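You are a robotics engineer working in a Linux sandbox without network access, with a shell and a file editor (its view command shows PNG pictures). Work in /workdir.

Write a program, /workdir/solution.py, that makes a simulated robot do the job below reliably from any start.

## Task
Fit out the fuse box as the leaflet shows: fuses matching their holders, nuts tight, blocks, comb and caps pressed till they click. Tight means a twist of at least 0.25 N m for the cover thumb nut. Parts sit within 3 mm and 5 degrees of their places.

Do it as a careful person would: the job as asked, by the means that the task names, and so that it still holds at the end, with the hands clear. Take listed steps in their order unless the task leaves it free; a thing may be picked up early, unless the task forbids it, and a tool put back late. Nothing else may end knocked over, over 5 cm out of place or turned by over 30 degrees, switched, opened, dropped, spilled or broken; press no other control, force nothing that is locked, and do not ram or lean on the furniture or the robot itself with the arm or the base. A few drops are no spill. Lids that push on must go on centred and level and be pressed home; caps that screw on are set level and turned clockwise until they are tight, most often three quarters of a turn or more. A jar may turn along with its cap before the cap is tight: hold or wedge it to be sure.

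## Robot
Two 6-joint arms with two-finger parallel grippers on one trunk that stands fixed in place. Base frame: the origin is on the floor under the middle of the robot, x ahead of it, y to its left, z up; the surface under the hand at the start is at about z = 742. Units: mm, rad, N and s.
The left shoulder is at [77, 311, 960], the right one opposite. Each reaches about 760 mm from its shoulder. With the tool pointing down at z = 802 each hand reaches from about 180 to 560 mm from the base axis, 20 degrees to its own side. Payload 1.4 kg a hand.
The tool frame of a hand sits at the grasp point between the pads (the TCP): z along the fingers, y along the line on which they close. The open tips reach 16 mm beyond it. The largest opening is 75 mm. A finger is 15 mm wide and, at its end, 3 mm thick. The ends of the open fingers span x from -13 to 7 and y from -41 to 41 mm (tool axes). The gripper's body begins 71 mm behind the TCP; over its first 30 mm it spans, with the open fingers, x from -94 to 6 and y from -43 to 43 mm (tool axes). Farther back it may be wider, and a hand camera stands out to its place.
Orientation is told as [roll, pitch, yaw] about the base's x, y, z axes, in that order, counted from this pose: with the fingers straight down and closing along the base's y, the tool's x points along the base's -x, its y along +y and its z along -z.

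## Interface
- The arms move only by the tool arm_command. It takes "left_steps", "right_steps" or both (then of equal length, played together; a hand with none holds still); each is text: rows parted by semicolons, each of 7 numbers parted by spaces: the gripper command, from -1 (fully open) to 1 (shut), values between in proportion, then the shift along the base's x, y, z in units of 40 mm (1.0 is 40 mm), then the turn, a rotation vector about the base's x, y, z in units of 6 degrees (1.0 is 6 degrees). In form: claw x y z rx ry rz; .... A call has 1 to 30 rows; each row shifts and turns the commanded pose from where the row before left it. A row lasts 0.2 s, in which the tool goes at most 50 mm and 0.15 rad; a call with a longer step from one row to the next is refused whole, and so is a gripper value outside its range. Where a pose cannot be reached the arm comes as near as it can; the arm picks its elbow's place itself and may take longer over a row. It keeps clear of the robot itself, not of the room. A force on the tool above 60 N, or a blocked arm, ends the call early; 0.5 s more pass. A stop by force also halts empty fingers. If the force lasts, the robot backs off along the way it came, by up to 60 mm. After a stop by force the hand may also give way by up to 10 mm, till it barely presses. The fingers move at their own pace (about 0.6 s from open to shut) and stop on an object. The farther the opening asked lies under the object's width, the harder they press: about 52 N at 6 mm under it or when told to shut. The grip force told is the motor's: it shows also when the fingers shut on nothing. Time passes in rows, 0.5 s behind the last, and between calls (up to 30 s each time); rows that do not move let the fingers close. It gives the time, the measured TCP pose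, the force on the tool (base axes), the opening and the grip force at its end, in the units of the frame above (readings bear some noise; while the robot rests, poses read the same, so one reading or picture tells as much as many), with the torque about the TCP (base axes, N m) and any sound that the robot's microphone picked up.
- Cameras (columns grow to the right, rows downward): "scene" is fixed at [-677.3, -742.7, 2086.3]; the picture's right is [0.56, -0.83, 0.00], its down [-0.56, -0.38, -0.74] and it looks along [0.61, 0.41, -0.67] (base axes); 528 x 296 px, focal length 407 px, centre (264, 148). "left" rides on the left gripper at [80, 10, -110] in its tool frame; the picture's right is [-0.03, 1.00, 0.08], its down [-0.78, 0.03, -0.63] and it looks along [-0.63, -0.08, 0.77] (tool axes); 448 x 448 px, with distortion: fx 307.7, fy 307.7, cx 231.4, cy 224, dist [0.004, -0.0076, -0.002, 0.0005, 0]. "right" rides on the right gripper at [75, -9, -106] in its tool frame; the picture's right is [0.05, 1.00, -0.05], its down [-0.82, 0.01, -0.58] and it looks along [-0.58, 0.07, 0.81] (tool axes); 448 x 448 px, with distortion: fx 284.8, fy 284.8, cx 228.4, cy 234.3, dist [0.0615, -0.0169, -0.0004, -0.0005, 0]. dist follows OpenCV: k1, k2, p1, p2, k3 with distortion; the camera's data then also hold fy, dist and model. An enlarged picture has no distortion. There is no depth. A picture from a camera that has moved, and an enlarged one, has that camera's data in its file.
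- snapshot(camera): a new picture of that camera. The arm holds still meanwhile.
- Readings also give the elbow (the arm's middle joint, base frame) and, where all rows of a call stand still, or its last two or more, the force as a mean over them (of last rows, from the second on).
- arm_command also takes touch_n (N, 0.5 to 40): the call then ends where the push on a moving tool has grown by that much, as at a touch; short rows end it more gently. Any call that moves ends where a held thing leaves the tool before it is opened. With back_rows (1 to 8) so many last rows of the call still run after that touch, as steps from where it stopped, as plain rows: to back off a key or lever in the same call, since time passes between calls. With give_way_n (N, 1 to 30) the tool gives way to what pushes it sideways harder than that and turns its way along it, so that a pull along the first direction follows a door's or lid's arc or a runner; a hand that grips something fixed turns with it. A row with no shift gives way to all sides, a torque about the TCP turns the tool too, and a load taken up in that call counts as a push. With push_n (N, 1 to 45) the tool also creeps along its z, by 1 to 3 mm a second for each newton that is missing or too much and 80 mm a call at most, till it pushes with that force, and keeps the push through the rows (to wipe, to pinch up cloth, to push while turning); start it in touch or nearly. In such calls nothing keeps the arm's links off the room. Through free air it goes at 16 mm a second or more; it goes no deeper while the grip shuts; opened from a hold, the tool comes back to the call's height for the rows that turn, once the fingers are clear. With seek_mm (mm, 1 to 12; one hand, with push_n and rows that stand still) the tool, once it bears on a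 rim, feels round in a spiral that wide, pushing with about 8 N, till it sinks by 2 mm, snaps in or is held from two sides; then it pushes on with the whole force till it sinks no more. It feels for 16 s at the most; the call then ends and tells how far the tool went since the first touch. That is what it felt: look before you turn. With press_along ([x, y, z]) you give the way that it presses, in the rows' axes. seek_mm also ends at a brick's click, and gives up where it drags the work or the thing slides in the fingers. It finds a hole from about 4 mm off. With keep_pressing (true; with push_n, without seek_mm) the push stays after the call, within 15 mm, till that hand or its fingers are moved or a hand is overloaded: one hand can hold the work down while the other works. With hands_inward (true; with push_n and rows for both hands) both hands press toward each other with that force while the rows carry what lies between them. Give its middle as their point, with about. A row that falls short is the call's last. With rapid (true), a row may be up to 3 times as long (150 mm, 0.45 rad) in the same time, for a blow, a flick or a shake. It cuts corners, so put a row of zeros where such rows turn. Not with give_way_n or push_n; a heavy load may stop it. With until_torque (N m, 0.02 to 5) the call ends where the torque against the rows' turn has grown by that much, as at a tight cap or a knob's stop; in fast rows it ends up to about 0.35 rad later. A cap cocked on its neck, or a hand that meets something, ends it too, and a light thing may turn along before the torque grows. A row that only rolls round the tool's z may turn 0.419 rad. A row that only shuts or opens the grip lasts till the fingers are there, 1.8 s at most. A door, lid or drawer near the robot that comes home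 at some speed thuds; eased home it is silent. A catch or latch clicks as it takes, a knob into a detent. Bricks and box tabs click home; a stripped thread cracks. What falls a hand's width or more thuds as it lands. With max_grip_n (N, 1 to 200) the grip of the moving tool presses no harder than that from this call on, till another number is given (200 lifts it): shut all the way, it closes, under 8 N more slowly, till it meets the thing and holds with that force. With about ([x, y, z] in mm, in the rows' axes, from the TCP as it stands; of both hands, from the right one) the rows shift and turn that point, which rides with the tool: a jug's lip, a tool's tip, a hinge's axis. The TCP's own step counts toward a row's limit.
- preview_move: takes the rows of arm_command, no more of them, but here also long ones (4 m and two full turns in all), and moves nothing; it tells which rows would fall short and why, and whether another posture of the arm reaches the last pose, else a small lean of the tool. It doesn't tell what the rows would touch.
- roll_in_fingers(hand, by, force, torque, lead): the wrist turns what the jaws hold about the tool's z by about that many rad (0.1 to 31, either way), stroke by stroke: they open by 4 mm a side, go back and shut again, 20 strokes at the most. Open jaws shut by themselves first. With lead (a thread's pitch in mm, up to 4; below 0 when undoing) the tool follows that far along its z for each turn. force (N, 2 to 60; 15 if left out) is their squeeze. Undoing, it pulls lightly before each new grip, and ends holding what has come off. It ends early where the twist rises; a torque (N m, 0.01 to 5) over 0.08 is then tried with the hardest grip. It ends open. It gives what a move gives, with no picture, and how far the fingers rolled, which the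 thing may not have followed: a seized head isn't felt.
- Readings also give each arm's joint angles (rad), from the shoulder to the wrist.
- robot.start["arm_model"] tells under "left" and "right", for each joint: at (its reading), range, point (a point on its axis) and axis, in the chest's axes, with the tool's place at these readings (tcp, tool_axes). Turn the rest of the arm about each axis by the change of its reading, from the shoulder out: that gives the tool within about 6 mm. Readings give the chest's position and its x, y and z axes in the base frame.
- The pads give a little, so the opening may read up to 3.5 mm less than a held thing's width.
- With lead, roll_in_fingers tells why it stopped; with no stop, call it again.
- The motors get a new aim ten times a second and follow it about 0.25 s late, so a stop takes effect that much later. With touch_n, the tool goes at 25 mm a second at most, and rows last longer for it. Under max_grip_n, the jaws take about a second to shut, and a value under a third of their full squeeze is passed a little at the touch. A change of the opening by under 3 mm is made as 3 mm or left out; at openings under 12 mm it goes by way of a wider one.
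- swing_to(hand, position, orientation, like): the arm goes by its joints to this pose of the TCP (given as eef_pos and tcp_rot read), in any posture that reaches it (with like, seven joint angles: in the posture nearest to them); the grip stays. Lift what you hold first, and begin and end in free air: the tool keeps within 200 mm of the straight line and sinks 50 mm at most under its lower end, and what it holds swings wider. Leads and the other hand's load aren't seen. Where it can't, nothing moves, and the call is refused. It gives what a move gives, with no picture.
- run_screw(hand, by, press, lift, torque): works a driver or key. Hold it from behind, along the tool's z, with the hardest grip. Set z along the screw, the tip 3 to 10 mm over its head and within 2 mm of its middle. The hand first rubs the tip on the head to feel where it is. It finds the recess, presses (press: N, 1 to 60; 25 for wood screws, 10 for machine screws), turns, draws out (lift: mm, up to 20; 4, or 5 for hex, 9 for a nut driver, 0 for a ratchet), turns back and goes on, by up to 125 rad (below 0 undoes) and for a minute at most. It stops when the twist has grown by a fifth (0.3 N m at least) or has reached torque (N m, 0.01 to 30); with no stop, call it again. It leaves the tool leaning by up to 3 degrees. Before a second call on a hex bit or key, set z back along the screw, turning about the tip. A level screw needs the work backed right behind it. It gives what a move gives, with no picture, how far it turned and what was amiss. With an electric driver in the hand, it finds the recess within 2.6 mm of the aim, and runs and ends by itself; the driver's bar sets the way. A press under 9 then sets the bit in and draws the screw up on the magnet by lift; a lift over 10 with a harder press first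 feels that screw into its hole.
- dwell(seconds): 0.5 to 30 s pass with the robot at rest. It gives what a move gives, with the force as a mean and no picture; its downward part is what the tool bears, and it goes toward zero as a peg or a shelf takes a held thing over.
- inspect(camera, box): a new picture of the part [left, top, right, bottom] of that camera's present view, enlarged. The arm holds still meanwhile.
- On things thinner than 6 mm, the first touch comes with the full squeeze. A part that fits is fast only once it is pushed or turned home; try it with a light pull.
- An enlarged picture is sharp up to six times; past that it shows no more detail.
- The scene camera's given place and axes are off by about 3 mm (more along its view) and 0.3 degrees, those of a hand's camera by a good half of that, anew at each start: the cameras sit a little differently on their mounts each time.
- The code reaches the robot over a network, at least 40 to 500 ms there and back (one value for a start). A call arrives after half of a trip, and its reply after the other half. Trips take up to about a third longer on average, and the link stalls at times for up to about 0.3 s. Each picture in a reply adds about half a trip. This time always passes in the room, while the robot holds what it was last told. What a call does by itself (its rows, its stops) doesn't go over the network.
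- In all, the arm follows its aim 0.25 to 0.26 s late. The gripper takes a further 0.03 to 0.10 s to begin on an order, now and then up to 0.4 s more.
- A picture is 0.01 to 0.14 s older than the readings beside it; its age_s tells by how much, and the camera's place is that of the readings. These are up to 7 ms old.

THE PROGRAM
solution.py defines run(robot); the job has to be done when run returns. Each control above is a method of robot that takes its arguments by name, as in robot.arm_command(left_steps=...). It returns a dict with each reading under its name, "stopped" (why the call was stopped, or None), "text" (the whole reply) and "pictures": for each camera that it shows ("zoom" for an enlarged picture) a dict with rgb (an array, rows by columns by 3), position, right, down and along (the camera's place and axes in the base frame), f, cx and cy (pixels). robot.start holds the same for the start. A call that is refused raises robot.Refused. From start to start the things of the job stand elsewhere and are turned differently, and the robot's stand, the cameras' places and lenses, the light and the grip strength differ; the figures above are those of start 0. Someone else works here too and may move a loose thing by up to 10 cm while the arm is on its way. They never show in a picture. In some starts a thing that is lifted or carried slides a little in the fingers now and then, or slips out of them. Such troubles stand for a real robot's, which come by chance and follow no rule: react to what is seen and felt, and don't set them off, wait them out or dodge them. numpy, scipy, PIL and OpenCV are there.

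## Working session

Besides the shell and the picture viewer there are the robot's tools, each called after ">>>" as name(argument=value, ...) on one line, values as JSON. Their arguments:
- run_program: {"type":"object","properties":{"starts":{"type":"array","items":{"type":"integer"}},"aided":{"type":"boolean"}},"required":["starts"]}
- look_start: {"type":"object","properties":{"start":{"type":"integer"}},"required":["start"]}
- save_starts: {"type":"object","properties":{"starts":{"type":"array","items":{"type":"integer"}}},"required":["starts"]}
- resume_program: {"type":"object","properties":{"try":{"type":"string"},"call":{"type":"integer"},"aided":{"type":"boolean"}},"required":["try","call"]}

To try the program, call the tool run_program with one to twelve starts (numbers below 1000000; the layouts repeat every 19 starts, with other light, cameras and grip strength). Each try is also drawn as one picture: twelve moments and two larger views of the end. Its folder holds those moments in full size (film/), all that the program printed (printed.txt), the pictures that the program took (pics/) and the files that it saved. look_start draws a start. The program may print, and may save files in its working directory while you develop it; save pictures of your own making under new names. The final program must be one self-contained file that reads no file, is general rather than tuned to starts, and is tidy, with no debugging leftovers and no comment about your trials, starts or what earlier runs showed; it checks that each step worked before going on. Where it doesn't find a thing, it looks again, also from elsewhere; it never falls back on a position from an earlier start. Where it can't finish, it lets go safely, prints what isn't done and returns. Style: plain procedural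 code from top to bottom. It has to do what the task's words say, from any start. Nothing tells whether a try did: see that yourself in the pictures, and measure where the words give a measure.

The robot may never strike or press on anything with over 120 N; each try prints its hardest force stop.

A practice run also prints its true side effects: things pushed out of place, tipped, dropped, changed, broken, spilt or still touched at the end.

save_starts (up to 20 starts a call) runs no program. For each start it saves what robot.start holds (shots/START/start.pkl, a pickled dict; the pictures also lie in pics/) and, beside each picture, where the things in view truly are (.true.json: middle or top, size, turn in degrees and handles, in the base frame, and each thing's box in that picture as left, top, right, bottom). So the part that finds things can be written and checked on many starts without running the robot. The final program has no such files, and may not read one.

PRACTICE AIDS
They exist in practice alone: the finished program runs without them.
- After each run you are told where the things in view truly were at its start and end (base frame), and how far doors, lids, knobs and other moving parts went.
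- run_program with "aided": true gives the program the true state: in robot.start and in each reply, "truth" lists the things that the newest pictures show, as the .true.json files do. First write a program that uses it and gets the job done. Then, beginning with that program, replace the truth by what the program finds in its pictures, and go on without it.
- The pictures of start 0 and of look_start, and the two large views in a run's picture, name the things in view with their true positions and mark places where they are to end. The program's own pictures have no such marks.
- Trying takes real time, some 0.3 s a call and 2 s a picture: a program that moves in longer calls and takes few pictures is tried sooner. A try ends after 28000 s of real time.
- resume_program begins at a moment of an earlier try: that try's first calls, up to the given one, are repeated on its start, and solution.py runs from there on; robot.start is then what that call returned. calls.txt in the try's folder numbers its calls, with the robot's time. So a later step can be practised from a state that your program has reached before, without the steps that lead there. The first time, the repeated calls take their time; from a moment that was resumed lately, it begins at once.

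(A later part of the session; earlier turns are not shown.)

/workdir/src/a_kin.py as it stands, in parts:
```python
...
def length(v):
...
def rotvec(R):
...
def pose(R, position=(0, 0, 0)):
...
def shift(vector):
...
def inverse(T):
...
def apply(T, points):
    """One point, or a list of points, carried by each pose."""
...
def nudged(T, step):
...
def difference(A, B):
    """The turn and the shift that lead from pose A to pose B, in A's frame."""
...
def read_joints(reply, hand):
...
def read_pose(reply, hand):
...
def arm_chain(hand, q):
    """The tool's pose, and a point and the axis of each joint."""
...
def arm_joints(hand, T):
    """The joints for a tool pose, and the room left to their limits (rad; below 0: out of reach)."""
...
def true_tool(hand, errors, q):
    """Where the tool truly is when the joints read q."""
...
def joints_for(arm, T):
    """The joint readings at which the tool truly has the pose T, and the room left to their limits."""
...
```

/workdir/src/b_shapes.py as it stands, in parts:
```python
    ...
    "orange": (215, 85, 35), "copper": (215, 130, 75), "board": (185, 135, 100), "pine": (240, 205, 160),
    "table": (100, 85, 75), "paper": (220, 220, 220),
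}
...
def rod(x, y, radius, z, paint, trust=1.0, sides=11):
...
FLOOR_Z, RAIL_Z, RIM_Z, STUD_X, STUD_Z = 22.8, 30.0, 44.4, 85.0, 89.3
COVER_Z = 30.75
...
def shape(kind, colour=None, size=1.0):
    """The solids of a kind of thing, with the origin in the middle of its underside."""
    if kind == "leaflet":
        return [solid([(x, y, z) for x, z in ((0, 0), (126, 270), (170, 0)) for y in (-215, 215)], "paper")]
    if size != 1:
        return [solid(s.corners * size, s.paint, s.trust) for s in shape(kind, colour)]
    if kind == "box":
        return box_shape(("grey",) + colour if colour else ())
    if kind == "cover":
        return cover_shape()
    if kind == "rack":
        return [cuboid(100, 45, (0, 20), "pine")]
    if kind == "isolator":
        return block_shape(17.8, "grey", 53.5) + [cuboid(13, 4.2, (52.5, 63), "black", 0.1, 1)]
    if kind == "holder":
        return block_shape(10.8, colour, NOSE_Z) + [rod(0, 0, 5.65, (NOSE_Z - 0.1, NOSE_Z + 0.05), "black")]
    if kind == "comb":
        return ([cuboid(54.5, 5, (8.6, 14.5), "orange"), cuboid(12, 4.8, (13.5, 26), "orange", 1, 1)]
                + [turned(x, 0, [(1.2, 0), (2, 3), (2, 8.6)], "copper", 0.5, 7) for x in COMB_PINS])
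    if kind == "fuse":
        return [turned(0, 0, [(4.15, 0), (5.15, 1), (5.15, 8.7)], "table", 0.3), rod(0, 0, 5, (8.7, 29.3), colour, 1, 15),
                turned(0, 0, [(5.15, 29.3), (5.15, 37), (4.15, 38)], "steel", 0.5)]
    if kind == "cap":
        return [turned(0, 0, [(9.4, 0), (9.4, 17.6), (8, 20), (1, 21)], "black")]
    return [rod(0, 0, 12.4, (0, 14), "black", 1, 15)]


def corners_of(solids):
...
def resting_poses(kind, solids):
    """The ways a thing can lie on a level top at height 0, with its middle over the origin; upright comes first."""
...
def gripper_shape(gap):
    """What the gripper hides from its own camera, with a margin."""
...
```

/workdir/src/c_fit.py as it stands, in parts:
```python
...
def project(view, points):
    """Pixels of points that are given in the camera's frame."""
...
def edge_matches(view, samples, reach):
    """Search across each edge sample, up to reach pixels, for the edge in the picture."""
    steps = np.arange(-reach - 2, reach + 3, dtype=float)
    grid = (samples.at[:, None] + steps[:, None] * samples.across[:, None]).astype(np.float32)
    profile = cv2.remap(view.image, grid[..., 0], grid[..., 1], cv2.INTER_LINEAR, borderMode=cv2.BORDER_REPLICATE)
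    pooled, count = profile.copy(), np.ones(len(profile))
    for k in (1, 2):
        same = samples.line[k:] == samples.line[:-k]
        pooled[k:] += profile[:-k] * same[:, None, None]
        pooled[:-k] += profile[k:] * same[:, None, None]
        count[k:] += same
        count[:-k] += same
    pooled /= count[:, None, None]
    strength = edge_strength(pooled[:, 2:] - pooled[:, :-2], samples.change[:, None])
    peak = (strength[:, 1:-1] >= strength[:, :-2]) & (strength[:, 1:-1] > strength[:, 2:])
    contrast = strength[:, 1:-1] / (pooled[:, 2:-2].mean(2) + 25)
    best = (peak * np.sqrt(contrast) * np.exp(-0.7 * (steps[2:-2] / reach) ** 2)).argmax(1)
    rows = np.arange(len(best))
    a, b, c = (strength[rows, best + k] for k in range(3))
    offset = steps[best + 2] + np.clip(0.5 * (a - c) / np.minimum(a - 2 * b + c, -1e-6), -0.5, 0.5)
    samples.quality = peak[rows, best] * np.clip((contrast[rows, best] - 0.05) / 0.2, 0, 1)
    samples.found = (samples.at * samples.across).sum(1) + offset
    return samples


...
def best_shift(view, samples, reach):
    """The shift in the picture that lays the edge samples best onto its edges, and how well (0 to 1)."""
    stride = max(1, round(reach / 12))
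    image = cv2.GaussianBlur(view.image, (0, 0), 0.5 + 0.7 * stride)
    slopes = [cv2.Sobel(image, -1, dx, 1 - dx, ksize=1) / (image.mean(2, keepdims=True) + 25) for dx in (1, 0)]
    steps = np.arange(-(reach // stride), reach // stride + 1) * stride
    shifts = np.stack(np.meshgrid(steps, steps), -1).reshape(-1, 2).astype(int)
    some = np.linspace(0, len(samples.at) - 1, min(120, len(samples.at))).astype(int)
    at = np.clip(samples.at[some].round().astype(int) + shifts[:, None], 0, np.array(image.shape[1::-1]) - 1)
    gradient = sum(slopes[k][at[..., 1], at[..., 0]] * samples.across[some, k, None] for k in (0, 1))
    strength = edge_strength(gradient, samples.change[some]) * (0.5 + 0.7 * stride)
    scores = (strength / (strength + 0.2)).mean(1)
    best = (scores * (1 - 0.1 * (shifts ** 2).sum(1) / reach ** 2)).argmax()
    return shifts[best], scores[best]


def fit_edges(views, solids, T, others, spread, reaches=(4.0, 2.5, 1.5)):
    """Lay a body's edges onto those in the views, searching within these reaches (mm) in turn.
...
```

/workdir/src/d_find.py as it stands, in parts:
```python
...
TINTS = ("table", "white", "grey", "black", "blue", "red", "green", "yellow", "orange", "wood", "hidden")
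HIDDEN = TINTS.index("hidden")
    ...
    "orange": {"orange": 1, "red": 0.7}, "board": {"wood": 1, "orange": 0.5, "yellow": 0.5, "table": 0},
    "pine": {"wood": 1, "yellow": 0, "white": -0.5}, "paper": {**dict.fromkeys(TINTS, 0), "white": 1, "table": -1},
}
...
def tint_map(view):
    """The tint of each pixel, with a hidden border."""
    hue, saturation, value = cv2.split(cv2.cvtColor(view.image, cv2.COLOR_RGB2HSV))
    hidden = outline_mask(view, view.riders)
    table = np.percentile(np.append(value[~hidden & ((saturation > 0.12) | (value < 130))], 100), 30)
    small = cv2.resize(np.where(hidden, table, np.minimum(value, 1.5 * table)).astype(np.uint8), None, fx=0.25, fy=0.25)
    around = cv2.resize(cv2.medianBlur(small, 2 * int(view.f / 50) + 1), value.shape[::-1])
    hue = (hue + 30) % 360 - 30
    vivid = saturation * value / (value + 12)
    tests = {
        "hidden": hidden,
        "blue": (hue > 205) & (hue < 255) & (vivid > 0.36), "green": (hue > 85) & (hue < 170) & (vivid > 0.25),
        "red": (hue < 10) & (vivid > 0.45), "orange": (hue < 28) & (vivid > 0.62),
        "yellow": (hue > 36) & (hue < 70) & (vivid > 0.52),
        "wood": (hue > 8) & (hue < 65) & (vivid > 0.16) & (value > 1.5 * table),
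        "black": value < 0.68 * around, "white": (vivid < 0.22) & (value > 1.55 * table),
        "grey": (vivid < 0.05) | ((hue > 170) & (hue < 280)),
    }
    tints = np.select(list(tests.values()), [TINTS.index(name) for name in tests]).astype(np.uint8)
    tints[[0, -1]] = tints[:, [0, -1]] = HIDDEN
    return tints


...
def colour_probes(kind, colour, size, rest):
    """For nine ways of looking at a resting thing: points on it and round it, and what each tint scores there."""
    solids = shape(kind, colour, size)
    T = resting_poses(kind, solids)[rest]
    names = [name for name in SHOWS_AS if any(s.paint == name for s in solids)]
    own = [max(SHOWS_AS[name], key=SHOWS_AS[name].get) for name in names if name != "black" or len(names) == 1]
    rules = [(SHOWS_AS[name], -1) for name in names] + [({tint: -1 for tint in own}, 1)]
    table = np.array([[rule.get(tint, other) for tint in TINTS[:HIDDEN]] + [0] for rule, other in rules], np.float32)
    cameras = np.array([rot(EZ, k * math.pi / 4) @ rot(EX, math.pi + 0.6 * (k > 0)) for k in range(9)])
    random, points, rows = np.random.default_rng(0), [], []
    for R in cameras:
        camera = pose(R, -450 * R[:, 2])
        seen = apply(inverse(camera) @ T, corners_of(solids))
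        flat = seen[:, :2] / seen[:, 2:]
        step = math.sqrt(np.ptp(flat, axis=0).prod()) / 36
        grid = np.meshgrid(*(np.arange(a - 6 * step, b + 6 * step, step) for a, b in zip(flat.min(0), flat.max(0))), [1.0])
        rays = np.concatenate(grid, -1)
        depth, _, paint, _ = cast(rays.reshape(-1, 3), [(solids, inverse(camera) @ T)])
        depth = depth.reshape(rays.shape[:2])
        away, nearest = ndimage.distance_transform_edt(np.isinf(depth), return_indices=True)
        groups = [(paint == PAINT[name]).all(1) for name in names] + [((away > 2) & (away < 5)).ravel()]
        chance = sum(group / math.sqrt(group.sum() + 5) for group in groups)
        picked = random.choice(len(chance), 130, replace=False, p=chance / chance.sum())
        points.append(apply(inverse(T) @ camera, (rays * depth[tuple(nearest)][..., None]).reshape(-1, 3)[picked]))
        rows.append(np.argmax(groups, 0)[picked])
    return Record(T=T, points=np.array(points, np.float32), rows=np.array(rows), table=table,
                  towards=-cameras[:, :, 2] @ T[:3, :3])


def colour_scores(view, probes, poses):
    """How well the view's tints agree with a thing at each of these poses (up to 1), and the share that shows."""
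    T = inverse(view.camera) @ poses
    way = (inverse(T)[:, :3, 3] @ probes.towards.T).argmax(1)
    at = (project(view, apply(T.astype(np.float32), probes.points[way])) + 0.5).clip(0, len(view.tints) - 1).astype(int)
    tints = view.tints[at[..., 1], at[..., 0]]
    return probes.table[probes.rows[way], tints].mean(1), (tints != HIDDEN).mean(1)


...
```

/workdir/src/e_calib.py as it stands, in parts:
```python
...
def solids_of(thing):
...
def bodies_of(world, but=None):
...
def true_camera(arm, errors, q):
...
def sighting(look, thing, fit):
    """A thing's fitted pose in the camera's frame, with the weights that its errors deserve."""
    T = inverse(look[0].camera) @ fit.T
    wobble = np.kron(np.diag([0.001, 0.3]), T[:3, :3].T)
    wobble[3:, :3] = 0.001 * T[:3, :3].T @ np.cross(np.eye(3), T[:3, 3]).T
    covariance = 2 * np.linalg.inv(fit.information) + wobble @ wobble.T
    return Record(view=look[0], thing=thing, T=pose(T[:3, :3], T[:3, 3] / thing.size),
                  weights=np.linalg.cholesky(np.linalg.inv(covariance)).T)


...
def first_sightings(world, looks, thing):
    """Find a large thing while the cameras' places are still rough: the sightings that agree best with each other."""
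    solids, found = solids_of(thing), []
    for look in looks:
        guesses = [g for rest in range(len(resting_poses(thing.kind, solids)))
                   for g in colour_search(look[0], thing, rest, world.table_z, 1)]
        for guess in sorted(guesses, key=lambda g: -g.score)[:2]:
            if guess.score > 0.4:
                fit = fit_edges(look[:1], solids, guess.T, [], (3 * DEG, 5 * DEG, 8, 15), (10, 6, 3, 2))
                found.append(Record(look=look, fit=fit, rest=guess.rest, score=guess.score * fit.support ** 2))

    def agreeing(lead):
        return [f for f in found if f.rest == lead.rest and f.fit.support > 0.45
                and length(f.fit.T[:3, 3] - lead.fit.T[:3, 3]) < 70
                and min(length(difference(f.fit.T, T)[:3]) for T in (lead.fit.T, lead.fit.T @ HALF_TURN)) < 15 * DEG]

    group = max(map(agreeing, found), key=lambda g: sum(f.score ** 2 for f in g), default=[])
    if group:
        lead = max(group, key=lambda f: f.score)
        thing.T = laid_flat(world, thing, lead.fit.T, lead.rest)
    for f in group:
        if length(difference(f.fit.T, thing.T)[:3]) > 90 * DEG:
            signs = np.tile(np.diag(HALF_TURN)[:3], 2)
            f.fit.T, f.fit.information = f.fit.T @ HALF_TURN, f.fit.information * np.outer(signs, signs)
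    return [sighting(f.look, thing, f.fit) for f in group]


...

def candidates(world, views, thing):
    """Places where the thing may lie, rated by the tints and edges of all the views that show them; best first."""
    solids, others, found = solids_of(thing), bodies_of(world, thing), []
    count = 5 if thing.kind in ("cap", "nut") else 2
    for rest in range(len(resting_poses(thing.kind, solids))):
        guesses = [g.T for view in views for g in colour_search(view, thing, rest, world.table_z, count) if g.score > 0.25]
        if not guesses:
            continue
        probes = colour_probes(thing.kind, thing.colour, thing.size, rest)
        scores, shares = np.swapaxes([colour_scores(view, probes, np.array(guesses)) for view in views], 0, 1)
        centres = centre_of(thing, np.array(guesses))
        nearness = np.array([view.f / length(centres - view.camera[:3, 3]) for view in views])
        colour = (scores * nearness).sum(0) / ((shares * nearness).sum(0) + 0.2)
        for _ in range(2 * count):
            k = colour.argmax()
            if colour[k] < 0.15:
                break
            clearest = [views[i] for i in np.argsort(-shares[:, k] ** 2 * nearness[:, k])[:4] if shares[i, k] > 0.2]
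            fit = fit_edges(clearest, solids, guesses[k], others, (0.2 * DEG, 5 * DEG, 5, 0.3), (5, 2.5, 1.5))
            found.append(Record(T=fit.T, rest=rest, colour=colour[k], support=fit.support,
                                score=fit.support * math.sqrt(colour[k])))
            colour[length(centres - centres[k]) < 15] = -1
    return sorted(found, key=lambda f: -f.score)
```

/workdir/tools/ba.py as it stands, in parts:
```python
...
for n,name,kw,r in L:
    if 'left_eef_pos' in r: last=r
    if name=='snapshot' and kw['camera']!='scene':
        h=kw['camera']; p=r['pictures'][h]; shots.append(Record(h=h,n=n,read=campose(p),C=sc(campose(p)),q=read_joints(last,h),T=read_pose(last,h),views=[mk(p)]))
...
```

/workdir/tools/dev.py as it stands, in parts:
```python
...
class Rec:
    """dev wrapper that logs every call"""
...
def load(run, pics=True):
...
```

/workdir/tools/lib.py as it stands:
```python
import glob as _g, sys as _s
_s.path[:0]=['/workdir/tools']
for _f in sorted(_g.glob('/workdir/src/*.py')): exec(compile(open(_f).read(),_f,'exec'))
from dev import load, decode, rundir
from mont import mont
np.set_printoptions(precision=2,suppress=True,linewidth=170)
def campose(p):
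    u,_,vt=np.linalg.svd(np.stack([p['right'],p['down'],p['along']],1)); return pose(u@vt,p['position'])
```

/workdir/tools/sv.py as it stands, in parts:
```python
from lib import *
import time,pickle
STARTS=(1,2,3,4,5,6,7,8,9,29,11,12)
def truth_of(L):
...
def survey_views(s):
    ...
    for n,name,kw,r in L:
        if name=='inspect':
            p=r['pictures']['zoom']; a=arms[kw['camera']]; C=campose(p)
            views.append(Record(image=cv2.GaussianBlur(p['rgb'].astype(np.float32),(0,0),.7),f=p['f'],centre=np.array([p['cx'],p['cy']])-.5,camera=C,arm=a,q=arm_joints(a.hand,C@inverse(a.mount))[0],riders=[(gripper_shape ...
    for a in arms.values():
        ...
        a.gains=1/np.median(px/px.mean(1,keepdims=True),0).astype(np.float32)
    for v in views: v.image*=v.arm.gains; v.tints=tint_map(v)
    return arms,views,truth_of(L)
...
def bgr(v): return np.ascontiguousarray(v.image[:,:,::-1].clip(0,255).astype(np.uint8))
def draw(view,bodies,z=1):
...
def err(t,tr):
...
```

View /workdir/v/a.png

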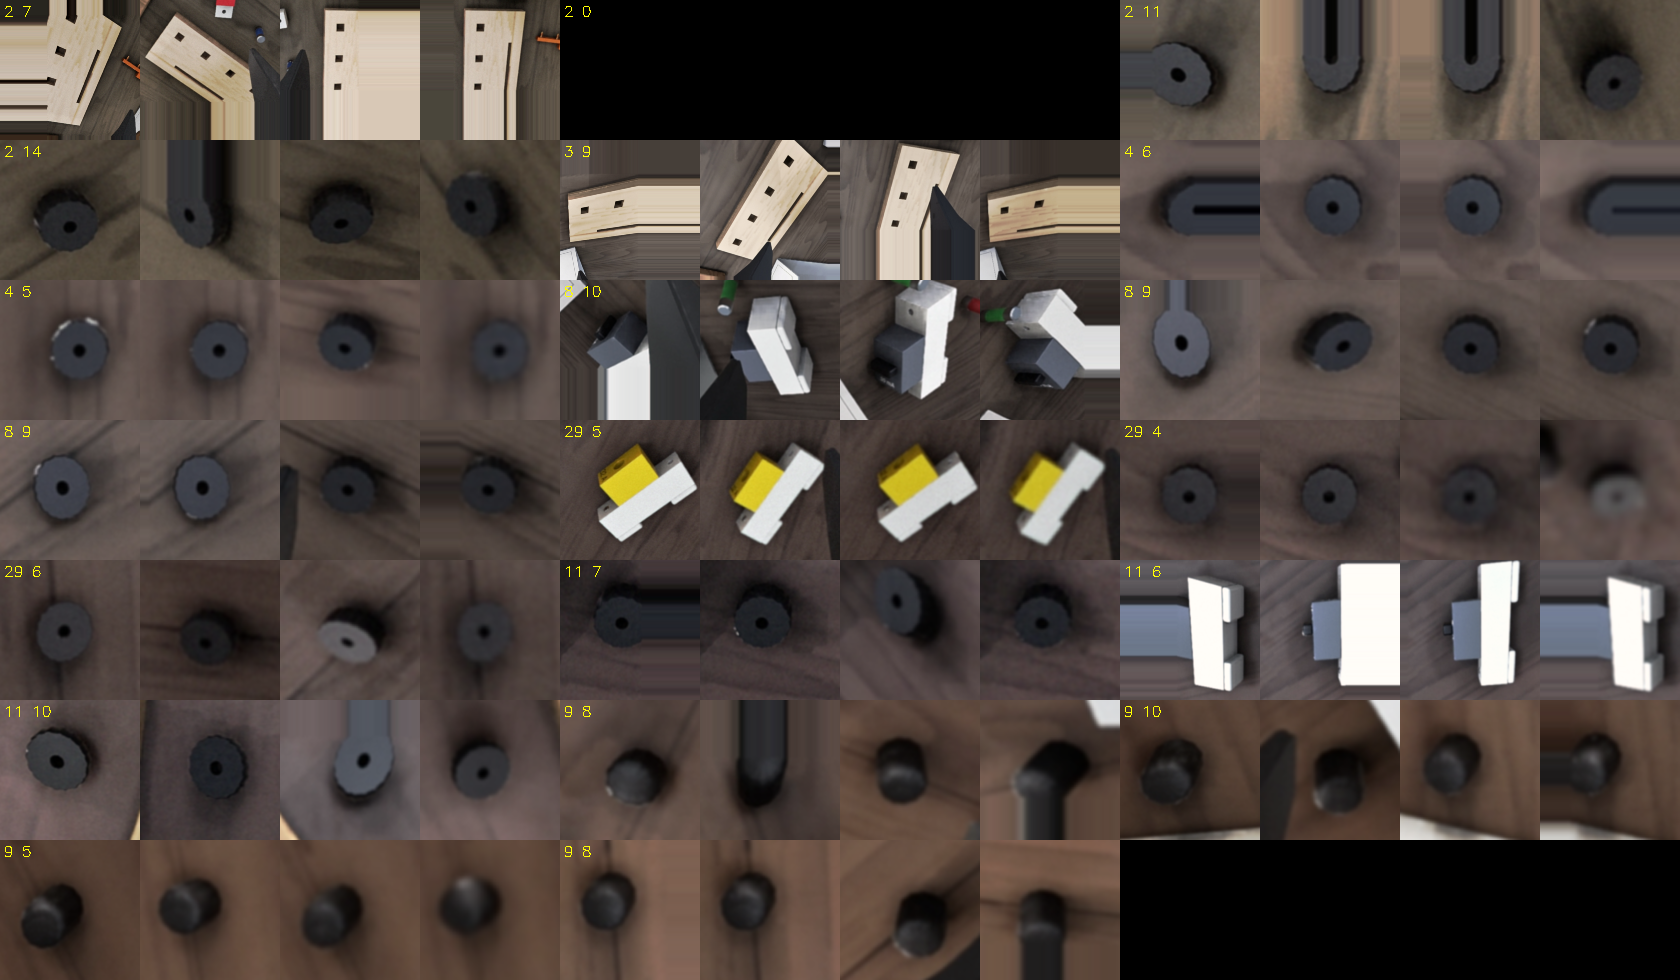

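```bash
cd /workdir && python3 - <<'E'
s=open('/workdir/src/b_shapes.py').read()
s=s.replace('''    return [rod(0, 0, 12.4, (0, 14), "black", 1, 15)]''','''    return [rod(0, 0, 12.2, (0.1, 13.7), "black", 0.7, 15), rod(0, 0, 12.1, (0, 13.8), "gloss", 0, 15),
            rod(0, 0, 2.8, (-0.05, 13.85), "black", 2)]''').replace('''"paper": (220, 220, 220),''','''"paper": (220, 220, 220), "gloss": (75, 78, 85),''')
open('/workdir/src/b_shapes.py','w').write(s)
s=open('/workdir/src/c_fit.py').read()
s=s.replace('''    pooled, count = profile.copy(), np.ones(len(profile))''','''    pooled, count = profile.astype(np.float32), np.ones(len(profile))''')
s=s.replace('''image = cv2.GaussianBlur(view.image, (0, 0)''','''image = cv2.GaussianBlur(view.image.astype(np.float32), (0, 0)''')
open('/workdir/src/c_fit.py','w').write(s)
s=open('/workdir/src/d_find.py').read()
s=s.replace("cv2.cvtColor(view.image, cv2","cv2.cvtColor(view.image * view.arm.gains, cv2")
s=s.replace('''"pine": {"wood": 1, "yellow": 0, "white": -0.5},''','''"gloss": {"black": 1, "grey": 1, "white": 0.3, "table": -0.2},
    "pine": {"wood": 1, "yellow": 0.3, "white": 0.2},''')
s=s.replace("(vivid > 0.16) & (value > 1.5","(vivid > 0.13) & (value > 1.5").replace('''"grey": (vivid < 0.05) |''','''"grey": (vivid < 0.4 * min(np.median(vivid[~hidden]), 0.25)) |''')
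s=s.replace('''((away > 2) & (away < 5))''','''((away > 3) & (away < 8))''').replace("a - 6 * step, b + 6 * step","a - 8 * step, b + 8 * step")
s=s[:s.index('def colour_scores')]+'''def tints_at(view, points):
    """The tints at points that are given in the camera's frame."""
    at = (project(view, points) + 0.5).clip(0, len(view.tints) - 1).astype(int)
    return view.tints[at[..., 1], at[..., 0]]


def clearness(view, points):
    """How much a view's word counts for at these points: more when it is near, enlarged and steep."""
    towards = view.camera[:3, 3] - points
    return view.f * towards[..., 2] / length(towards) ** 2


def colour_scores(view, probes, poses):
    """How well the view's tints agree with a thing at each of these poses (up to 1), and the share that shows."""
    T = inverse(view.camera) @ poses
    way = (inverse(T)[:, :3, 3] @ probes.towards.T).argmax(1)
    tints = tints_at(view, apply(T.astype(np.float32), probes.points[way]))
    return probes.table[probes.rows[way], tints].mean(1), (tints != HIDDEN).mean(1)


def colour_search(views, thing, rest, table_z, count):
    """The likeliest few places for a thing that rests on the table in this way."""
    probes = colour_probes(thing.kind, thing.colour, thing.size, rest)
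    tints, anchor, step, turns = {
        "box": (("grey", "black"), (0, 0, RAIL_Z), 12, 24), "cover": (("white",), (82, 0, COVER_Z), 18, 24),
        "rack": (("wood",), (0, 0, 20), 15, 24), "leaflet": (("white",), (20, 0, 43), 25, 36),
        "isolator": (("white",), (0, 0, 18), 9, 24), "holder": ((thing.colour,), (0, 0, 42), 7, 24),
        "comb": (("orange", "red"), (0, 0, 17), 5, 48), "fuse": ((thing.colour,), (0, 0, 19), 3, 24 if rest else 1),
    }.get(thing.kind, (("black", "grey"), (0, 0, 9), 4, 12 if rest else 1))
    anchor, wanted = apply(probes.T, np.array(anchor) * thing.size), np.isin(TINTS, tints)

    grid = np.array([[step, 0, 150], [0, step, -780], [0, 0, table_z + anchor[2]], [0, 0, 1]])
    votes = np.zeros((1560 // step, 780 // step), np.float32)
    for view in views:
        lens = np.array([[view.f, 0, view.centre[0]], [0, view.f, view.centre[1]], [0, 0, 1]])
        ballots = np.append(wanted[:HIDDEN] - 0.3, 0).astype(np.float32)[view.tints]
        votes += cv2.warpPerspective(ballots, lens @ inverse(view.camera)[:3] @ grid, votes.shape[::-1],
                                     flags=cv2.WARP_INVERSE_MAP | cv2.INTER_NEAREST)
    blobs, found = ndimage.label(votes > 0.05, np.ones((3, 3)))[0], []
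    moves = np.array(list(itertools.product((0, -step, step), (0, -step, step), (0,), (0, -6 / turns, 6 / turns)[:turns])))

    def rated(places, witnesses):
        poses = pose(rot(EZ, places[:, 3]), places[:, :3]) @ shift(-anchor) @ probes.T
        score, share = np.mean([colour_scores(view, probes, poses) for view in witnesses], 0)
        return score / (0.7 * share + 0.3), poses

    for rows, columns in ndimage.value_indices(blobs, ignore_value=0).values():
        spots = np.stack([columns, rows, np.ones(len(rows))], 1) @ grid[:3].T
        worth = [(clearness(view, spots) * (tints_at(view, apply(inverse(view.camera), spots)) != HIDDEN)).mean()
                 for view in views if len(spots) > 2]
        witnesses = [views[k] for k in np.argsort(worth)[::-1][:6] if worth[k] > 0.15]
        if not witnesses:
            continue
        places = np.array([(*spot, 2 * math.pi * k / turns) for spot in spots for k in range(turns)])
        scores = rated(places, witnesses[:3])[0]
        for _ in range(3):
            best = places[scores.argmax()]
            if scores.max() < 0.1:
                break
            scores[(length(places[:, :2] - best[:2]) < 4 * step) & (np.cos(places[:, 3] - best[3]) > 0.8)] = -1
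            for fineness in (0.5, 0.5, 0.25, 0.12):
                fine, poses = rated(best + fineness * moves, witnesses)
                best = best + fineness * moves[fine.argmax()]
            found.append(Record(colour=fine.max(), T=poses[fine.argmax()], rest=rest, views=witnesses))
    return sorted((f for f in found if f.colour > 0.25), key=lambda f: -f.colour)[:count]
'''
open('/workdir/src/d_find.py','w').write(s)
s=open('/workdir/src/e_calib.py').read()
s=s.replace("colour_search(look[0], thing, rest, world.table_z, 1)","colour_search(look[:1], thing, rest, world.table_z, 2)").replace("-g.score","-g.colour").replace("guess.score","guess.colour")
s=s[:s.index('def candidates')]+'''def candidates(world, views, thing):
    """Places where the thing may lie, rated by the tints and edges of the views that show them; best first."""
    solids, found = solids_of(thing), []
    for rest in range(len(resting_poses(thing.kind, solids))):
        found += colour_search(views, thing, rest, world.table_z, 10 if thing.kind in ("cap", "nut") else 3)
    for guess in found:
        reaches = (25, 12, 6) if thing.kind == "leaflet" else (5, 2.5, 1.5)
        fit = fit_edges(guess.views[:4], solids, guess.T, bodies_of(world, thing), (0.2 * DEG, 5 * DEG, 5, 0.3), reaches)
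        guess.T, guess.support, guess.score = fit.T, fit.support, fit.support * math.sqrt(guess.colour)
    return sorted(found, key=lambda f: -f.score)
'''
open('/workdir/src/e_calib.py','w').write(s)
s=open('/workdir/tools/sv.py').read()
s=s.replace("p['rgb'].astype(np.float32)","p['rgb']").replace("v.image*=v.arm.gains; ","")
open('/workdir/tools/sv.py','w').write(s)
E
export OMP_NUM_THREADS=1; (python3 /tmp/a.py 1 2 3 4 5 6|cut -c1-25; python3 /tmp/b.py 1 2 4) > /tmp/o1 2>&1 & (python3 /tmp/a.py 7 8 9 29 11 12|cut -c1-25;python3 /tmp/b.py 8 29 11) >/tmp/o2 2>&1; wait; cat /tmp/o1 /tmp/o2
```

```text
1 [3, 5, 2, 5, 4, 4, 3] [
2 [2, 5, 2, 4, 6, 3, 1] [
3 [9, 9, 2, 2, 4, 5, 3] [
4 [4, 7, 4, 2, 3, 3, 3] [
5 [7, 8, 2, 6, 7, 4, 1] [
6 [3, 5, 3, 4, 8, 3, 6] [
1 [0, 1, 3, 1, 5] 0:68/43/nan lea>12; 0:87/75/nan rac>37; 1:89/78/3 hol>37; 1:84/67/0 hol>30; 1:85/62/3 hol>30; 1:84/84/6 hol>40; 0:64/68/2 iso>53; 0:85/78/8 com>57; 0:86/56/5 fus>14; 1:50/23/16 fus>14; 0:76/53/2 fus>15; 0:69/62/3 fus>19; 0:76/88/12 0:67/93/9 1:77/72/11 0:69/63/292 0:65/56/6 cap; 0:73/80/8 0:80/75/8 1:81/54/192 nut
2 [0, 1, 2, 1, 5] 0:47/32/nan lea>12; 0:77/92/1 rac>80; 0:73/83/1 hol>70; 0:76/77/1 hol>65; 1:99/76/1 hol>40; 1:83/88/1 hol>17; 1:65/81/1 iso>18; 0:91/80/3 com>69; 0:78/44/1 fus>13; 0:92/55/1 fus>17; 0:73/19/215 fus>8; 0:64/60/2 fus>24; 0:78/96/4 0:81/90/6 0:87/85/3 0:89/83/3 1:85/66/4 cap; 0:90/69/4 0:71/72/3 1:86/45/132 nut
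4 [0, 1, 1, 1, 4] 0:44/69/nan lea>8; 0:82/51/nan rac>45; 1:76/81/1 hol>35; 1:93/94/3 hol>52; 1:95/82/2 hol>27; 1:74/87/2 hol>35; 1:69/86/2 iso>33; 0:49/76/1 com>46; 0:77/66/0 fus>12; 0:78/65/2 fus>16; 0:77/50/2 fus>10; 0:83/67/2 fus>16; 0:83/93/3 0:81/93/2 0:81/90/3 1:87/58/3 1:88/53/285 cap; 0:86/72/3 1:84/37/150 1:84/37/149 nut
7 [1, 4, 2, 3, 6, 3, 6] [
8 [5, 7, 3, 3, 6, 3, 5] [
9 [5, 9, 2, 6, 7, 8, 3] [
29 [2, 7, 3, 6, 2, 4, 4] 
11 [6, 5, 1, 4, 3, 2, 10]
12 [4, 7, 3, 8, 4, 4, 2] 
8 [0, 1, 1, 1, 5] 0:48/16/nan lea>7; 0:85/83/2 rac>75; 1:83/90/2 hol>40; 1:81/85/1 hol>39; 1:60/68/0 hol>13; 1:86/92/3 hol>14; 1:68/80/2 iso>29; 0:50/88/2 com>31; 0:84/56/1 fus>15; 0:84/70/3 fus>26; 0:74/40/2 fus>8; 0:77/70/1 fus>23; 0:70/94/2 0:89/81/4 0:77/78/4 1:82/55/4 1:87/51/5 cap; 0:88/73/4 0:84/70/3 1:81/34/175 nut
29 [0, 1, 1, 1, 4] 0:43/23/nan lea>5; 0:77/78/nan rac>68; 1:89/93/1 hol>23; 0:72/77/1 hol>64; 1:98/79/1 hol>36; 1:72/38/2 hol>19; 1:70/84/1 iso>19; 0:82/78/3 com>69; 0:80/49/1 fus>22; 0:87/58/0 fus>21; 0:86/41/1 fus>11; 0:79/66/1 fus>23; 0:94/88/1 0:79/86/1 0:70/91/2 1:94/71/4 1:92/71/3 cap; 0:83/70/2 1:84/64/151 1:85/51/151 nut
11 [0, 1, 2, 1, 4] 0:55/74/nan lea>6; 0:83/80/4 rac>20; 1:93/85/9 hol>24; 1:77/82/6 hol>24; 1:88/82/1 hol>56; 1:85/91/6 hol>20; 1:69/39/31 iso>23; 0:66/74/7 com>56; 0:80/48/5 fus>9; 0:70/47/7 fus>11; 0:77/33/9 fus>14; 0:84/59/7 fus>9; 0:68/98/3 0:76/72/15 0:75/70/13 0:71/66/9 1:83/57/14 cap; 0:85/78/10 0:84/64/4 1:78/44/368 nut
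```

```bash
cd /workdir && cat > /tmp/c.py <<'E'
import sys; sys.path[:0]=['/workdir/tools']
from sv import *
D=[];J=[];P=[];E=[]
for s in STARTS:
    L=[e[3] for e in load(f'/workdir/runs/008_start{s}',False) if e[1]=='arm_command']
    D+=[difference(arm_chain('right',read_joints(r,'right'))[0],read_pose(r,'right')) for r in L[12:]]
    E+=[arm_chain('right',read_joints(r,'right'))[1][2]-r['right_elbow'] for r in L[12:]]
    J.append(np.std([read_joints(r,'left') for r in L[14:]],0)); P.append(np.std([r['left_eef_pos'] for r in L[14:]],0))
print(np.std(D,0)*[1e3,1e3,1e3,1,1,1],np.mean(D,0),np.std(E,0),np.mean(J,0)*1e3,np.mean(P,0))
q=read_joints(L[-1],'right')+np.random.uniform(-.1,.1,(500,6)); print(np.std(difference(arm_chain('right',q)[0],arm_chain('right',q.round(3))[0]),0)*[1e3,1e3,1e3,1,1,1])
L=[e[3] for e in load(9,False) if e[1]=='arm_command']
for r in L[3:16]: print(r['right_eef_pos'],r['right_tcp_rot'],r['right_joint angles'],(arm_joints('right',read_pose(r,'right'))[0]*1e3).round(1))
E
python3 /tmp/c.py
```

```text
[0.91 1.   1.02 0.29 0.29 0.28] [ 0.   -0.   -0.    0.02 -0.02  0.13] [0.34 0.33 0.3 ] [0.1  0.04 0.   0.   0.   0.02] [0.03 0.01 0.  ]
[0.31 0.49 0.38 0.13 0.14 0.12]
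[419.1, -359.5, 776.3] [0.0, 0.004, 0.002] [-0.147, 0.738, 0.0, 1.656, 0.752, 1.571, -0.148] [-146.1  739.1 1654.7  751.8   -0.6  148.1]
[419.5, -359.7, 776.0] [0.0, 0.002, 0.002] [-0.147, 0.738, 0.0, 1.656, 0.749, 1.571, -0.148] [-146.6  739.4 1655.2  749.    -0.3  148.6]
[420.0, -360.0, 775.6] [0.0, -0.002, 0.002] [-0.147, 0.74, 0.0, 1.656, 0.745, 1.571, -0.148] [-147.3  738.5 1657.8  743.3    0.3  149.3]
[420.3, -359.7, 775.4] [0.0, -0.002, 0.002] [-0.147, 0.74, 0.0, 1.656, 0.745, 1.571, -0.148] [-146.5  739.8 1656.5  743.4    0.3  148.5]
[420.3, -359.7, 775.2] [0.0, -0.002, 0.002] [-0.147, 0.74, 0.0, 1.656, 0.744, 1.571, -0.148] [-146.5  740.2 1656.6  742.8    0.3  148.5]
[420.3, -359.7, 775.1] [0.0, -0.002, 0.002] [-0.147, 0.74, 0.0, 1.656, 0.744, 1.571, -0.148] [-146.5  740.4 1656.7  742.5    0.3  148.5]
[420.4, -359.8, 775.0] [0.0, -0.002, 0.002] [-0.147, 0.74, 0.0, 1.656, 0.744, 1.571, -0.148] [-146.7  741.  1656.1  742.5    0.3  148.7]
[420.4, -359.8, 774.9] [0.0, -0.002, 0.002] [-0.147, 0.74, 0.0, 1.656, 0.744, 1.571, -0.148] [-146.7  741.2 1656.2  742.2    0.3  148.7]
[420.4, -359.6, 774.8] [0.0, -0.002, 0.003] [-0.147, 0.742, 0.0, 1.656, 0.742, 1.571, -0.148] [-146.1  741.3 1656.5  741.8    0.3  149.1]
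[420.4, -359.6, 774.8] [0.0, -0.002, 0.003] [-0.147, 0.742, 0.0, 1.656, 0.742, 1.571, -0.148] [-146.1  741.3 1656.5  741.8    0.3  149.1]
[417.6, -359.8, 802.6] [0.002, 0.007, 0.002] [-0.147, 0.684, 0.0, 1.63, 0.833, 1.571, -0.148] [-148.   684.9 1630.9  833.     0.9  150. ]
[421.3, -360.2, 783.4] [-0.002, -0.005, 0.002] [-0.147, 0.723, 0.0, 1.649, 0.764, 1.571, -0.15] [-146.7  723.8 1647.4  765.2   -1.2  148.7]
[421.9, -360.7, 773.3] [-0.002, 0.003, 0.002] [-0.147, 0.754, 0.0, 1.641, 0.749, 1.573, -0.148] [-147.2  753.8 1641.5  749.    -2.4  149.2]
```

```bash
cd /workdir && python3 - <<'E'
s=open('/workdir/tools/sv.py').read()
s=s.replace("        if name=='inspect':","        if 'left_eef_pos' in r: last=r\n        if name=='inspect':").replace("q=arm_joints(a.hand,C@inverse(a.mount))[0]","q=(1-MIX)*arm_joints(a.hand,C@inverse(a.mount))[0]+MIX*read_joints(last,a.hand)").replace("import time,pickle","import time,pickle,os\nMIX=float(os.environ.get('MIX',.75))")
open('/workdir/tools/sv.py','w').write(s)
E
sed -i 's/np.diag(\[0.001, 0.3\])/np.diag([0.0006, 0.2])/; s/= 0.001 \* T/= 0.0006 * T/' src/e_calib.py
export OMP_NUM_THREADS=1; for m in 0 1 .75; do MIX=$m python3 /tmp/a.py 3 5 > /tmp/o1 & MIX=$m python3 /tmp/a.py 9 12; wait; cat /tmp/o1; done | cut -d'|' -f3
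```

```text
 42 [0.62 1.49] size 1.0575 z 734.4 1.4s [ 2.35  5.94 -2.15] [3.3 6.2 2.6 2.7 3.7 0.6 4.8]
 44 [0.72 1.52] size 1.0339 z 732.0 1.3s [-8.34 11.26 -0.81] [nan 8.7 1.3 4.4 2.7 1.7 5. ]
 38 [0.79 1.47] size 1.0348 z 733.5 1.4s [-2.42  6.17 -2.32] [3.  6.7 0.4 3.7 1.3 3.7 4.3]
 44 [0.65 1.26] size 0.9876 z 738.3 1.4s [-6.12  1.79 -0.04] [nan 2.4 1.2 0.8 0.7 0.9 0.8]
 42 [0.74 1.46] size 1.0551 z 736.9 1.4s [1.61 5.25 0.28] [2.9 5.2 2.4 2.8 3.3 1.1 5. ]
 44 [0.86 1.7 ] size 1.0349 z 731.1 1.3s [-7.91 11.14 -1.73] [nan 8.7 1.5 4.1 2.8 1.8 5.3]
 39 [0.89 1.59] size 1.0327 z 734.6 1.3s [-2.54  4.81 -1.24] [2.7 5.7 0.4 3.1 1.  3.2 3.5]
 44 [0.77 1.94] size 0.986 z 738.0 1.3s [-6.88  2.2  -0.31] [nan 2.7 1.1 1.2 0.3 0.8 0.9]
 42 [0.72 1.34] size 1.0558 z 736.2 1.3s [ 1.79  5.43 -0.44] [3.  5.5 2.4 2.8 3.4 0.9 4.9]
 44 [0.83 1.61] size 1.0347 z 731.4 1.3s [-8.   11.18 -1.46] [nan 8.7 1.5 4.2 2.8 1.8 5.2]
 38 [0.84 1.53] size 1.0335 z 734.3 1.3s [-2.5   5.07 -1.53] [2.6 5.8 0.4 3.4 1.1 3.2 3.7]
 44 [0.76 1.57] size 0.986 z 738.4 1.3s [-6.89  2.17  0.04] [nan 2.6 1.1 1.1 0.3 0.7 0.9]
```

```bash
cd /workdir && sed -i "s/os.environ.get('MIX',.75)/os.environ.get('MIX',0)/" tools/sv.py
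cp /tmp/a.py tools/t_cal.py; cp /tmp/b.py tools/t_find.py
cat > src/f_move.py <<'E'


# ---------------------------------------------------------------------------
# Moving and looking
# ---------------------------------------------------------------------------
FULL_OPENING = 75.0


class Trouble(Exception):
    """A step did not work; the text says what was seen or felt."""


def take_in(world, reply):
    for arm in world.arms:
        arm.q = arm_joints(arm.hand, read_pose(reply, arm.hand))[0]
        arm.gap = reply[arm.hand + "_finger_gap"]
        arm.force = np.array(reply.get(arm.hand + "_mean force", reply[arm.hand + "_contact_force"]))
    world.clicks += "click" in reply["text"]


def tool_pose(arm):
    return true_tool(arm.hand, arm.errors, arm.q)


def joint_path(hand, start, end, pace=1.0):
    """The joints after each row of an even move; pace 1 is as fast as rows may go."""
    poses = arm_chain(hand, np.linspace(start, end, 21))[0]
    steps = difference(poses[:-1], poses[1:])
    rows = 20 * max(length(steps[:, :3]).max() / 0.145, length(steps[:, 3:]).max() / 45) / pace
    return list(np.linspace(start, end, int(rows) + 2)[1:])


def play(world, arm, stops, pace=1.0, still=0, **options):
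    """Command the arm through these joint settings, with the fingers told to go to arm.opening."""
    path = [arm.command]
    for q in stops:
        path += joint_path(arm.hand, path[-1], q, pace)
    path += path[-1:] * still
    for first in range(0, len(path) - 1, 30):
        part = np.array(path[first:first + 31])
        T = arm_chain(arm.hand, part)[0]
        rows = np.column_stack([np.full(len(T) - 1, 1 - 2 * arm.opening / FULL_OPENING), np.diff(T[:, :3, 3], axis=0) / 40,
                                rotvec(T[1:, :3, :3] @ T[:-1, :3, :3].swapaxes(1, 2)) / (6 * DEG)])
        text = ";".join(" ".join(f"{value:.5f}" for value in row) for row in rows)
        reply = world.robot.arm_command(**{arm.hand + "_steps": text}, **options)
        take_in(world, reply)
        arm.command = part[-1]
        if reply["stopped"] or "out of reach" in reply["text"]:
            arm.command = arm.q
            raise Trouble(reply["stopped"] or "the arm did not get there")


def settle(world, arm, T, tolerance=0.5, tries=6):
    """Bring the tool to T in free air, making up for what the joints' friction holds back."""
    goal = joints_for(arm, T)[0]
    for _ in range(tries):
        off = difference(tool_pose(arm), T)
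        if length(off[3:]) < tolerance and length(off[:3]) < 0.012 * tolerance:
            break
        play(world, arm, [arm.command + 0.8 * (goal - arm.q)], 0.3, 2)


def leaning(arm, q, force, torque=(0, 0, 0)):
    """The command with which the joints' springs make the tool push like this while the arm stands at q."""
    T, points, axes = arm_chain(arm.hand, q)
    return q + (1e-3 * np.cross(axes, T[:3, 3] - points) @ force + axes @ torque) / JOINT_STIFFNESS


def set_opening(world, arm, opening, **options):
    arm.opening = min(max(opening, 0.0), FULL_OPENING)
    play(world, arm, [], still=2, **options)


def picture(world, arm, box=(0, 0, 448, 448)):
    shot = world.robot.inspect(camera=arm.hand, box=[int(v) for v in box])["pictures"]["zoom"]
    return Record(image=cv2.GaussianBlur(shot["rgb"], (0, 0), 0.7), f=shot["f"], arm=arm, q=arm.q,
                  centre=np.array([shot["cx"], shot["cy"]]) - 0.5, camera=true_camera(arm, arm.errors, arm.q),
                  riders=[(gripper_shape(round(arm.gap)), inverse(arm.mount))])


def close_up(world, arm, points, margin=10):
    """An enlarged picture of these points, with a margin in mm."""
    seen = apply(inverse(true_camera(arm, arm.errors, arm.q)), points)
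    at = project(arm.lens, seen).clip(0, 448)
    side = np.clip(np.ptp(at, axis=0).max() + 2 * margin * arm.lens.f / max(seen[:, 2].mean(), 50), 90, 448)
    corner = np.clip((at.min(0) + at.max(0) - side) / 2, 0, 448 - side).astype(int)
    return picture(world, arm, (*corner, *(corner + int(side))))


def new_world(robot):
    world = Record(robot=robot, arms=[], things=[], table_z=740.0, size=1.0, clicks=0)
    for hand in HANDS:
        shot = robot.start["pictures"][hand]
        u, _, v = np.linalg.svd(np.stack([shot["right"], shot["down"], shot["along"]], 1))
        start = read_pose(robot.start, hand)
        world.arms.append(Record(
            hand=hand, errors=np.zeros(len(ERROR_SPREAD)), mount=inverse(start) @ pose(u @ v, shot["position"]),
            lens=Record(f=shot["f"], centre=np.array([shot["cx"], shot["cy"]])),
            command=arm_joints(hand, start)[0], opening=FULL_OPENING))
    take_in(world, robot.start)
    return world
E
export OMP_NUM_THREADS=1; python3 tools/t_cal.py 3 5 7 >/dev/null & python3 tools/t_cal.py 2 6 8 > /dev/null; wait
cat > /tmp/c.py <<'E'
import sys; sys.path[:0]=['/workdir/tools']
from sv import *
for s in (2,3,6,7):
    tr=truth_of(load(f'/workdir/runs/008_start{s}',False))
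    print(s,'; '.join(f"{a['name'].replace('fuse ','').replace('cartridge ','')} {a['centre'][0]:.0f},{a['centre'][1]:.0f}"+(f" y{a['yaw']:.0f} t{a['tilt']}" if max(a['size'])>50 else '') for a in sorted(tr,key=lambda a:a['name'][::-1])))
E
python3 /tmp/c.py
```

```text
2 busbar comb 691,450 y-3 t90; box base 511,121 y-86 t0; red fuse 444,589; blue fuse 466,400; green fuse 418,646; yellow fuse 289,185; rack 564,395 y-86 t0; isolator block 283,373 y78 t90; cap 631,232; cap 644,2; cap 366,-207; cap 497,-313; red holder 442,316 y-53 t0; blue holder 413,466 y-77 t0; green holder 576,547 y-81 t90; yellow holder 308,539 y-58 t90; box cover 530,-151 y-79 t0; cover thumb nut 376,-78; cover thumb nut 663,-104
3 busbar comb 506,408 y143 t90; box base 599,123 y-84 t0; red fuse 744,141; blue fuse 473,571; green fuse 426,454; yellow fuse 412,397; rack 664,423 y-85 t0; isolator block 520,297 y-98 t0; cap 722,179; cap 717,-72; cap 741,-273; cap 439,-301; red holder 420,306 y2 t90; blue holder 340,527 y-3 t90; green holder 436,81 y138 t90; yellow holder 670,605 y-149 t90; box cover 609,-160 y-84 t0; cover thumb nut 586,-303; cover thumb nut 479,-46
6 busbar comb 415,411 y-179 t90; box base 538,53 y-87 t0; red fuse 638,451; blue fuse 673,128; green fuse 482,462; yellow fuse 316,428; rack 612,311 y-87 t0; isolator block 360,192 y-83 t0; cap 382,-352; cap 407,-193; cap 341,-150; cap 690,-429; red holder 364,-6 y-11 t90; blue holder 407,320 y-101 t90; green holder 287,322 y-173 t90; yellow holder 624,502 y-89 t90; box cover 547,-213 y-83 t0; cover thumb nut 660,-97; cover thumb nut 719,-310
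7 busbar comb 713,166 y85 t90; box base 506,-34 y-114 t0; red fuse 568,489; blue fuse 411,314; green fuse 691,86; yellow fuse 713,29; rack 631,271 y-117 t180; isolator block 321,48 y164 t90; cap 481,-445; cap 417,-284; cap 356,-63; cap 240,-378; red holder 482,190 y-89 t0; blue holder 507,354 y-33 t90; green holder 321,315 y-120 t90; yellow holder 485,258 y-112 t0; box cover 582,-302 y-87 t0; box leaflet 830,-113 y-93 t0; cover thumb nut 477,-380; cover thumb nut 330,-328
```

```bash
cd /workdir && cat > tools/ex.py <<'E'
from sv import *
from dev import Rec
import lib
def begin(robot,s,ck=None):
    robot=Rec(robot)
    if ck: w=pickle.load(open(ck,'rb')); w.robot=robot; robot.n=w.n; return w
    w=new_world(robot); o=pickle.load(open(f'/workdir/v/w{s}.pkl','rb')); w.things,w.table_z,w.size=o.things,o.table_z,o.size
    for a,b in zip(w.arms,o.arms): a.errors,a.gains=b.errors,b.gains
    w.tr=truth_of(load(f'/workdir/runs/008_start{s}',False)); w.m=np.nanmedian([err(t,w.tr) for t in w.things],0)
    w.box=w.things[0]; w.box.colour=COLOURS
    if w.box.T[0,1]<0: w.box.T=w.box.T@HALF_TURN
    return w
def small(w,kind,colour,xy):
    t=Record(kind=kind,colour=colour,size=w.size,T=shift((xy[0]+w.m[0],xy[1]+w.m[1],w.table_z))); w.things.append(t); return t
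def save(w):
    w.n=w.robot.n; pickle.dump(Record(**{**vars(w),'robot':None}),open(f'ck{w.n}.pkl','wb')); print('CK',w.n)
_t=lib.take_in
def _take(w,r): w.last={k:v for k,v in r.items() if k!='pictures'}; _t(w,r)
lib.take_in=take_in=_take
def show(w,a,tag,T=None):
    r=w.last; ex=[k for k in r['text'].split('\n') if not k.startswith(('left_','right_','chest','time')) and 'joints allow' not in k]
    d='' if T is None else ((tool_pose(a)[:3,3]-T[:3,3])@w.box.T[:3,:3]).round(1).tolist()+[(rotvec(tool_pose(a)[:3,:3]@T[:3,:3].T)@w.box.T[:3,:3]/DEG).round(1).tolist()]
    print(tag,d,'F',a.force.round(0).astype(int).tolist(),'gap',a.gap,*ex)
def go(w,a,T,pace=1,still=2,**kw):
    q,room=joints_for(a,T); assert room>0,room
    play(w,a,[q],pace,still,**kw)
def line(w,a,A,B,pace=.3,still=2,n=4,**kw):
    d=difference(A,B); q=joints_for(a,nudged(A,np.linspace(0,1,n+1)[:,None]*d))[0]; play(w,a,list(q[1:]-q[0]+a.command),pace,still,**kw)
NP=[0]
def refit(w,a,t,spread,reaches=(6,3,1.5,1),zoom=None):
    v=close_up(w,a,apply(t.T,corners_of(solids_of(t)) if zoom is None else zoom)); f=fit_edges([v],solids_of(t),t.T,bodies_of(w,t),spread,reaches)
    print('fit',t.kind,(difference(t.T,f.T)/[DEG,DEG,DEG,1,1,1]).round(1).tolist(),round(f.support,2)); t.T=f.T
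    NP[0]+=1; cv2.imwrite(f'f{NP[0]:02d}.png',draw(v,bodies_of(w))); return v
def pic(w,a,pts,margin=15):
    NP[0]+=1; cv2.imwrite(f'f{NP[0]:02d}.png',bgr(close_up(w,a,pts,margin)))
UP=lambda z:shift((0,0,z))
def grab(w,a,t,G,width,**kw):
    a.opening=min(75,width+30); go(w,a,UP(130)@t.T@G); go(w,a,t.T@G@UP(-45),.6)
    refit(w,a,t,(.3*DEG,5*DEG,5,1)); settle(w,a,t.T@G@UP(-30),1); line(w,a,t.T@G@UP(-30),t.T@G); settle(w,a,t.T@G,.7)
    set_opening(w,a,0,**kw); show(w,a,'grip',t.T@G); G=inverse(t.T)@tool_pose(a); go(w,a,UP(150)@t.T@G,.5); t.T=tool_pose(a)@inverse(G)
    refit(w,a,t,(2*DEG,2*DEG,2,2),(4,2,1)); return inverse(t.T)@tool_pose(a)
E
cat > solution.py <<'E'
import sys; sys.path[:0]=['/workdir/tools']
from ex import *
def run(robot):
    w=begin(robot,2); a,b=w.arms; go(w,b,pose(rot(EZ,-1.2)@TOOL_DOWN,(150,-540,1020)))
    t=w.things[4]; s=w.size
    if t.T[0,1]<0: t.T=t.T@HALF_TURN
    slot=lambda:w.box.T@shift(np.array([7.05,0,RAIL_Z-5.8])*s)
    opts=[pose(rot(EY,l*DEG)@rot(EZ,k*math.pi)@TOOL_DOWN,(0,0,NOSE_Z*s-4)) for l in (0,10,-10,20,-20,30,-30) for k in (0,1)]
    G=[G for G in opts if min(joints_for(a,UP(z)@T@G)[1] for T in (t.T,slot()) for z in (0,100))>.05][0]; print(G)
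    G=grab(w,a,t,G,44)
    for z in (100,30):
        go(w,a,UP(z)@slot()@G,.6); t.T=tool_pose(a)@inverse(G); refit(w,a,w.box,(1*DEG,2*DEG,4,3)); refit(w,a,t,(1*DEG,1*DEG,1,1),(2,1)); G=inverse(t.T)@tool_pose(a)
    save(w); T=slot()@G
    settle(w,a,UP(16)@T,1); line(w,a,UP(16)@T,UP(9)@T); settle(w,a,UP(9)@T); show(w,a,'hover',T)
    for z in (9,5,1): line(w,a,UP(z)@T,UP(z-4)@T,n=2); show(w,a,f'z{z-4}',T)
    q=a.q
    for f in (5,10,15,20,25,30,35,40):
        play(w,a,[leaning(a,q,(0,0,-f))],.2,3); show(w,a,f'F{f}',T)
        if w.clicks: break
    play(w,a,[a.q],.2,3); q=a.q; pic(w,a,[T[:3,3]],50)
    for f in ((0,8,0),(0,-8,0),(0,0,6),(0,0,0)): play(w,a,[leaning(a,q,f)],.2,3); show(w,a,f'F{f}',T)
    set_opening(w,a,60); line(w,a,T,UP(70)@T); t.T=slot(); refit(w,a,w.box,(1*DEG,2*DEG,4,3)); t.T=slot(); refit(w,a,t,(2*DEG,2*DEG,4,3)); save(w)
E
```

```text
(no output)
```

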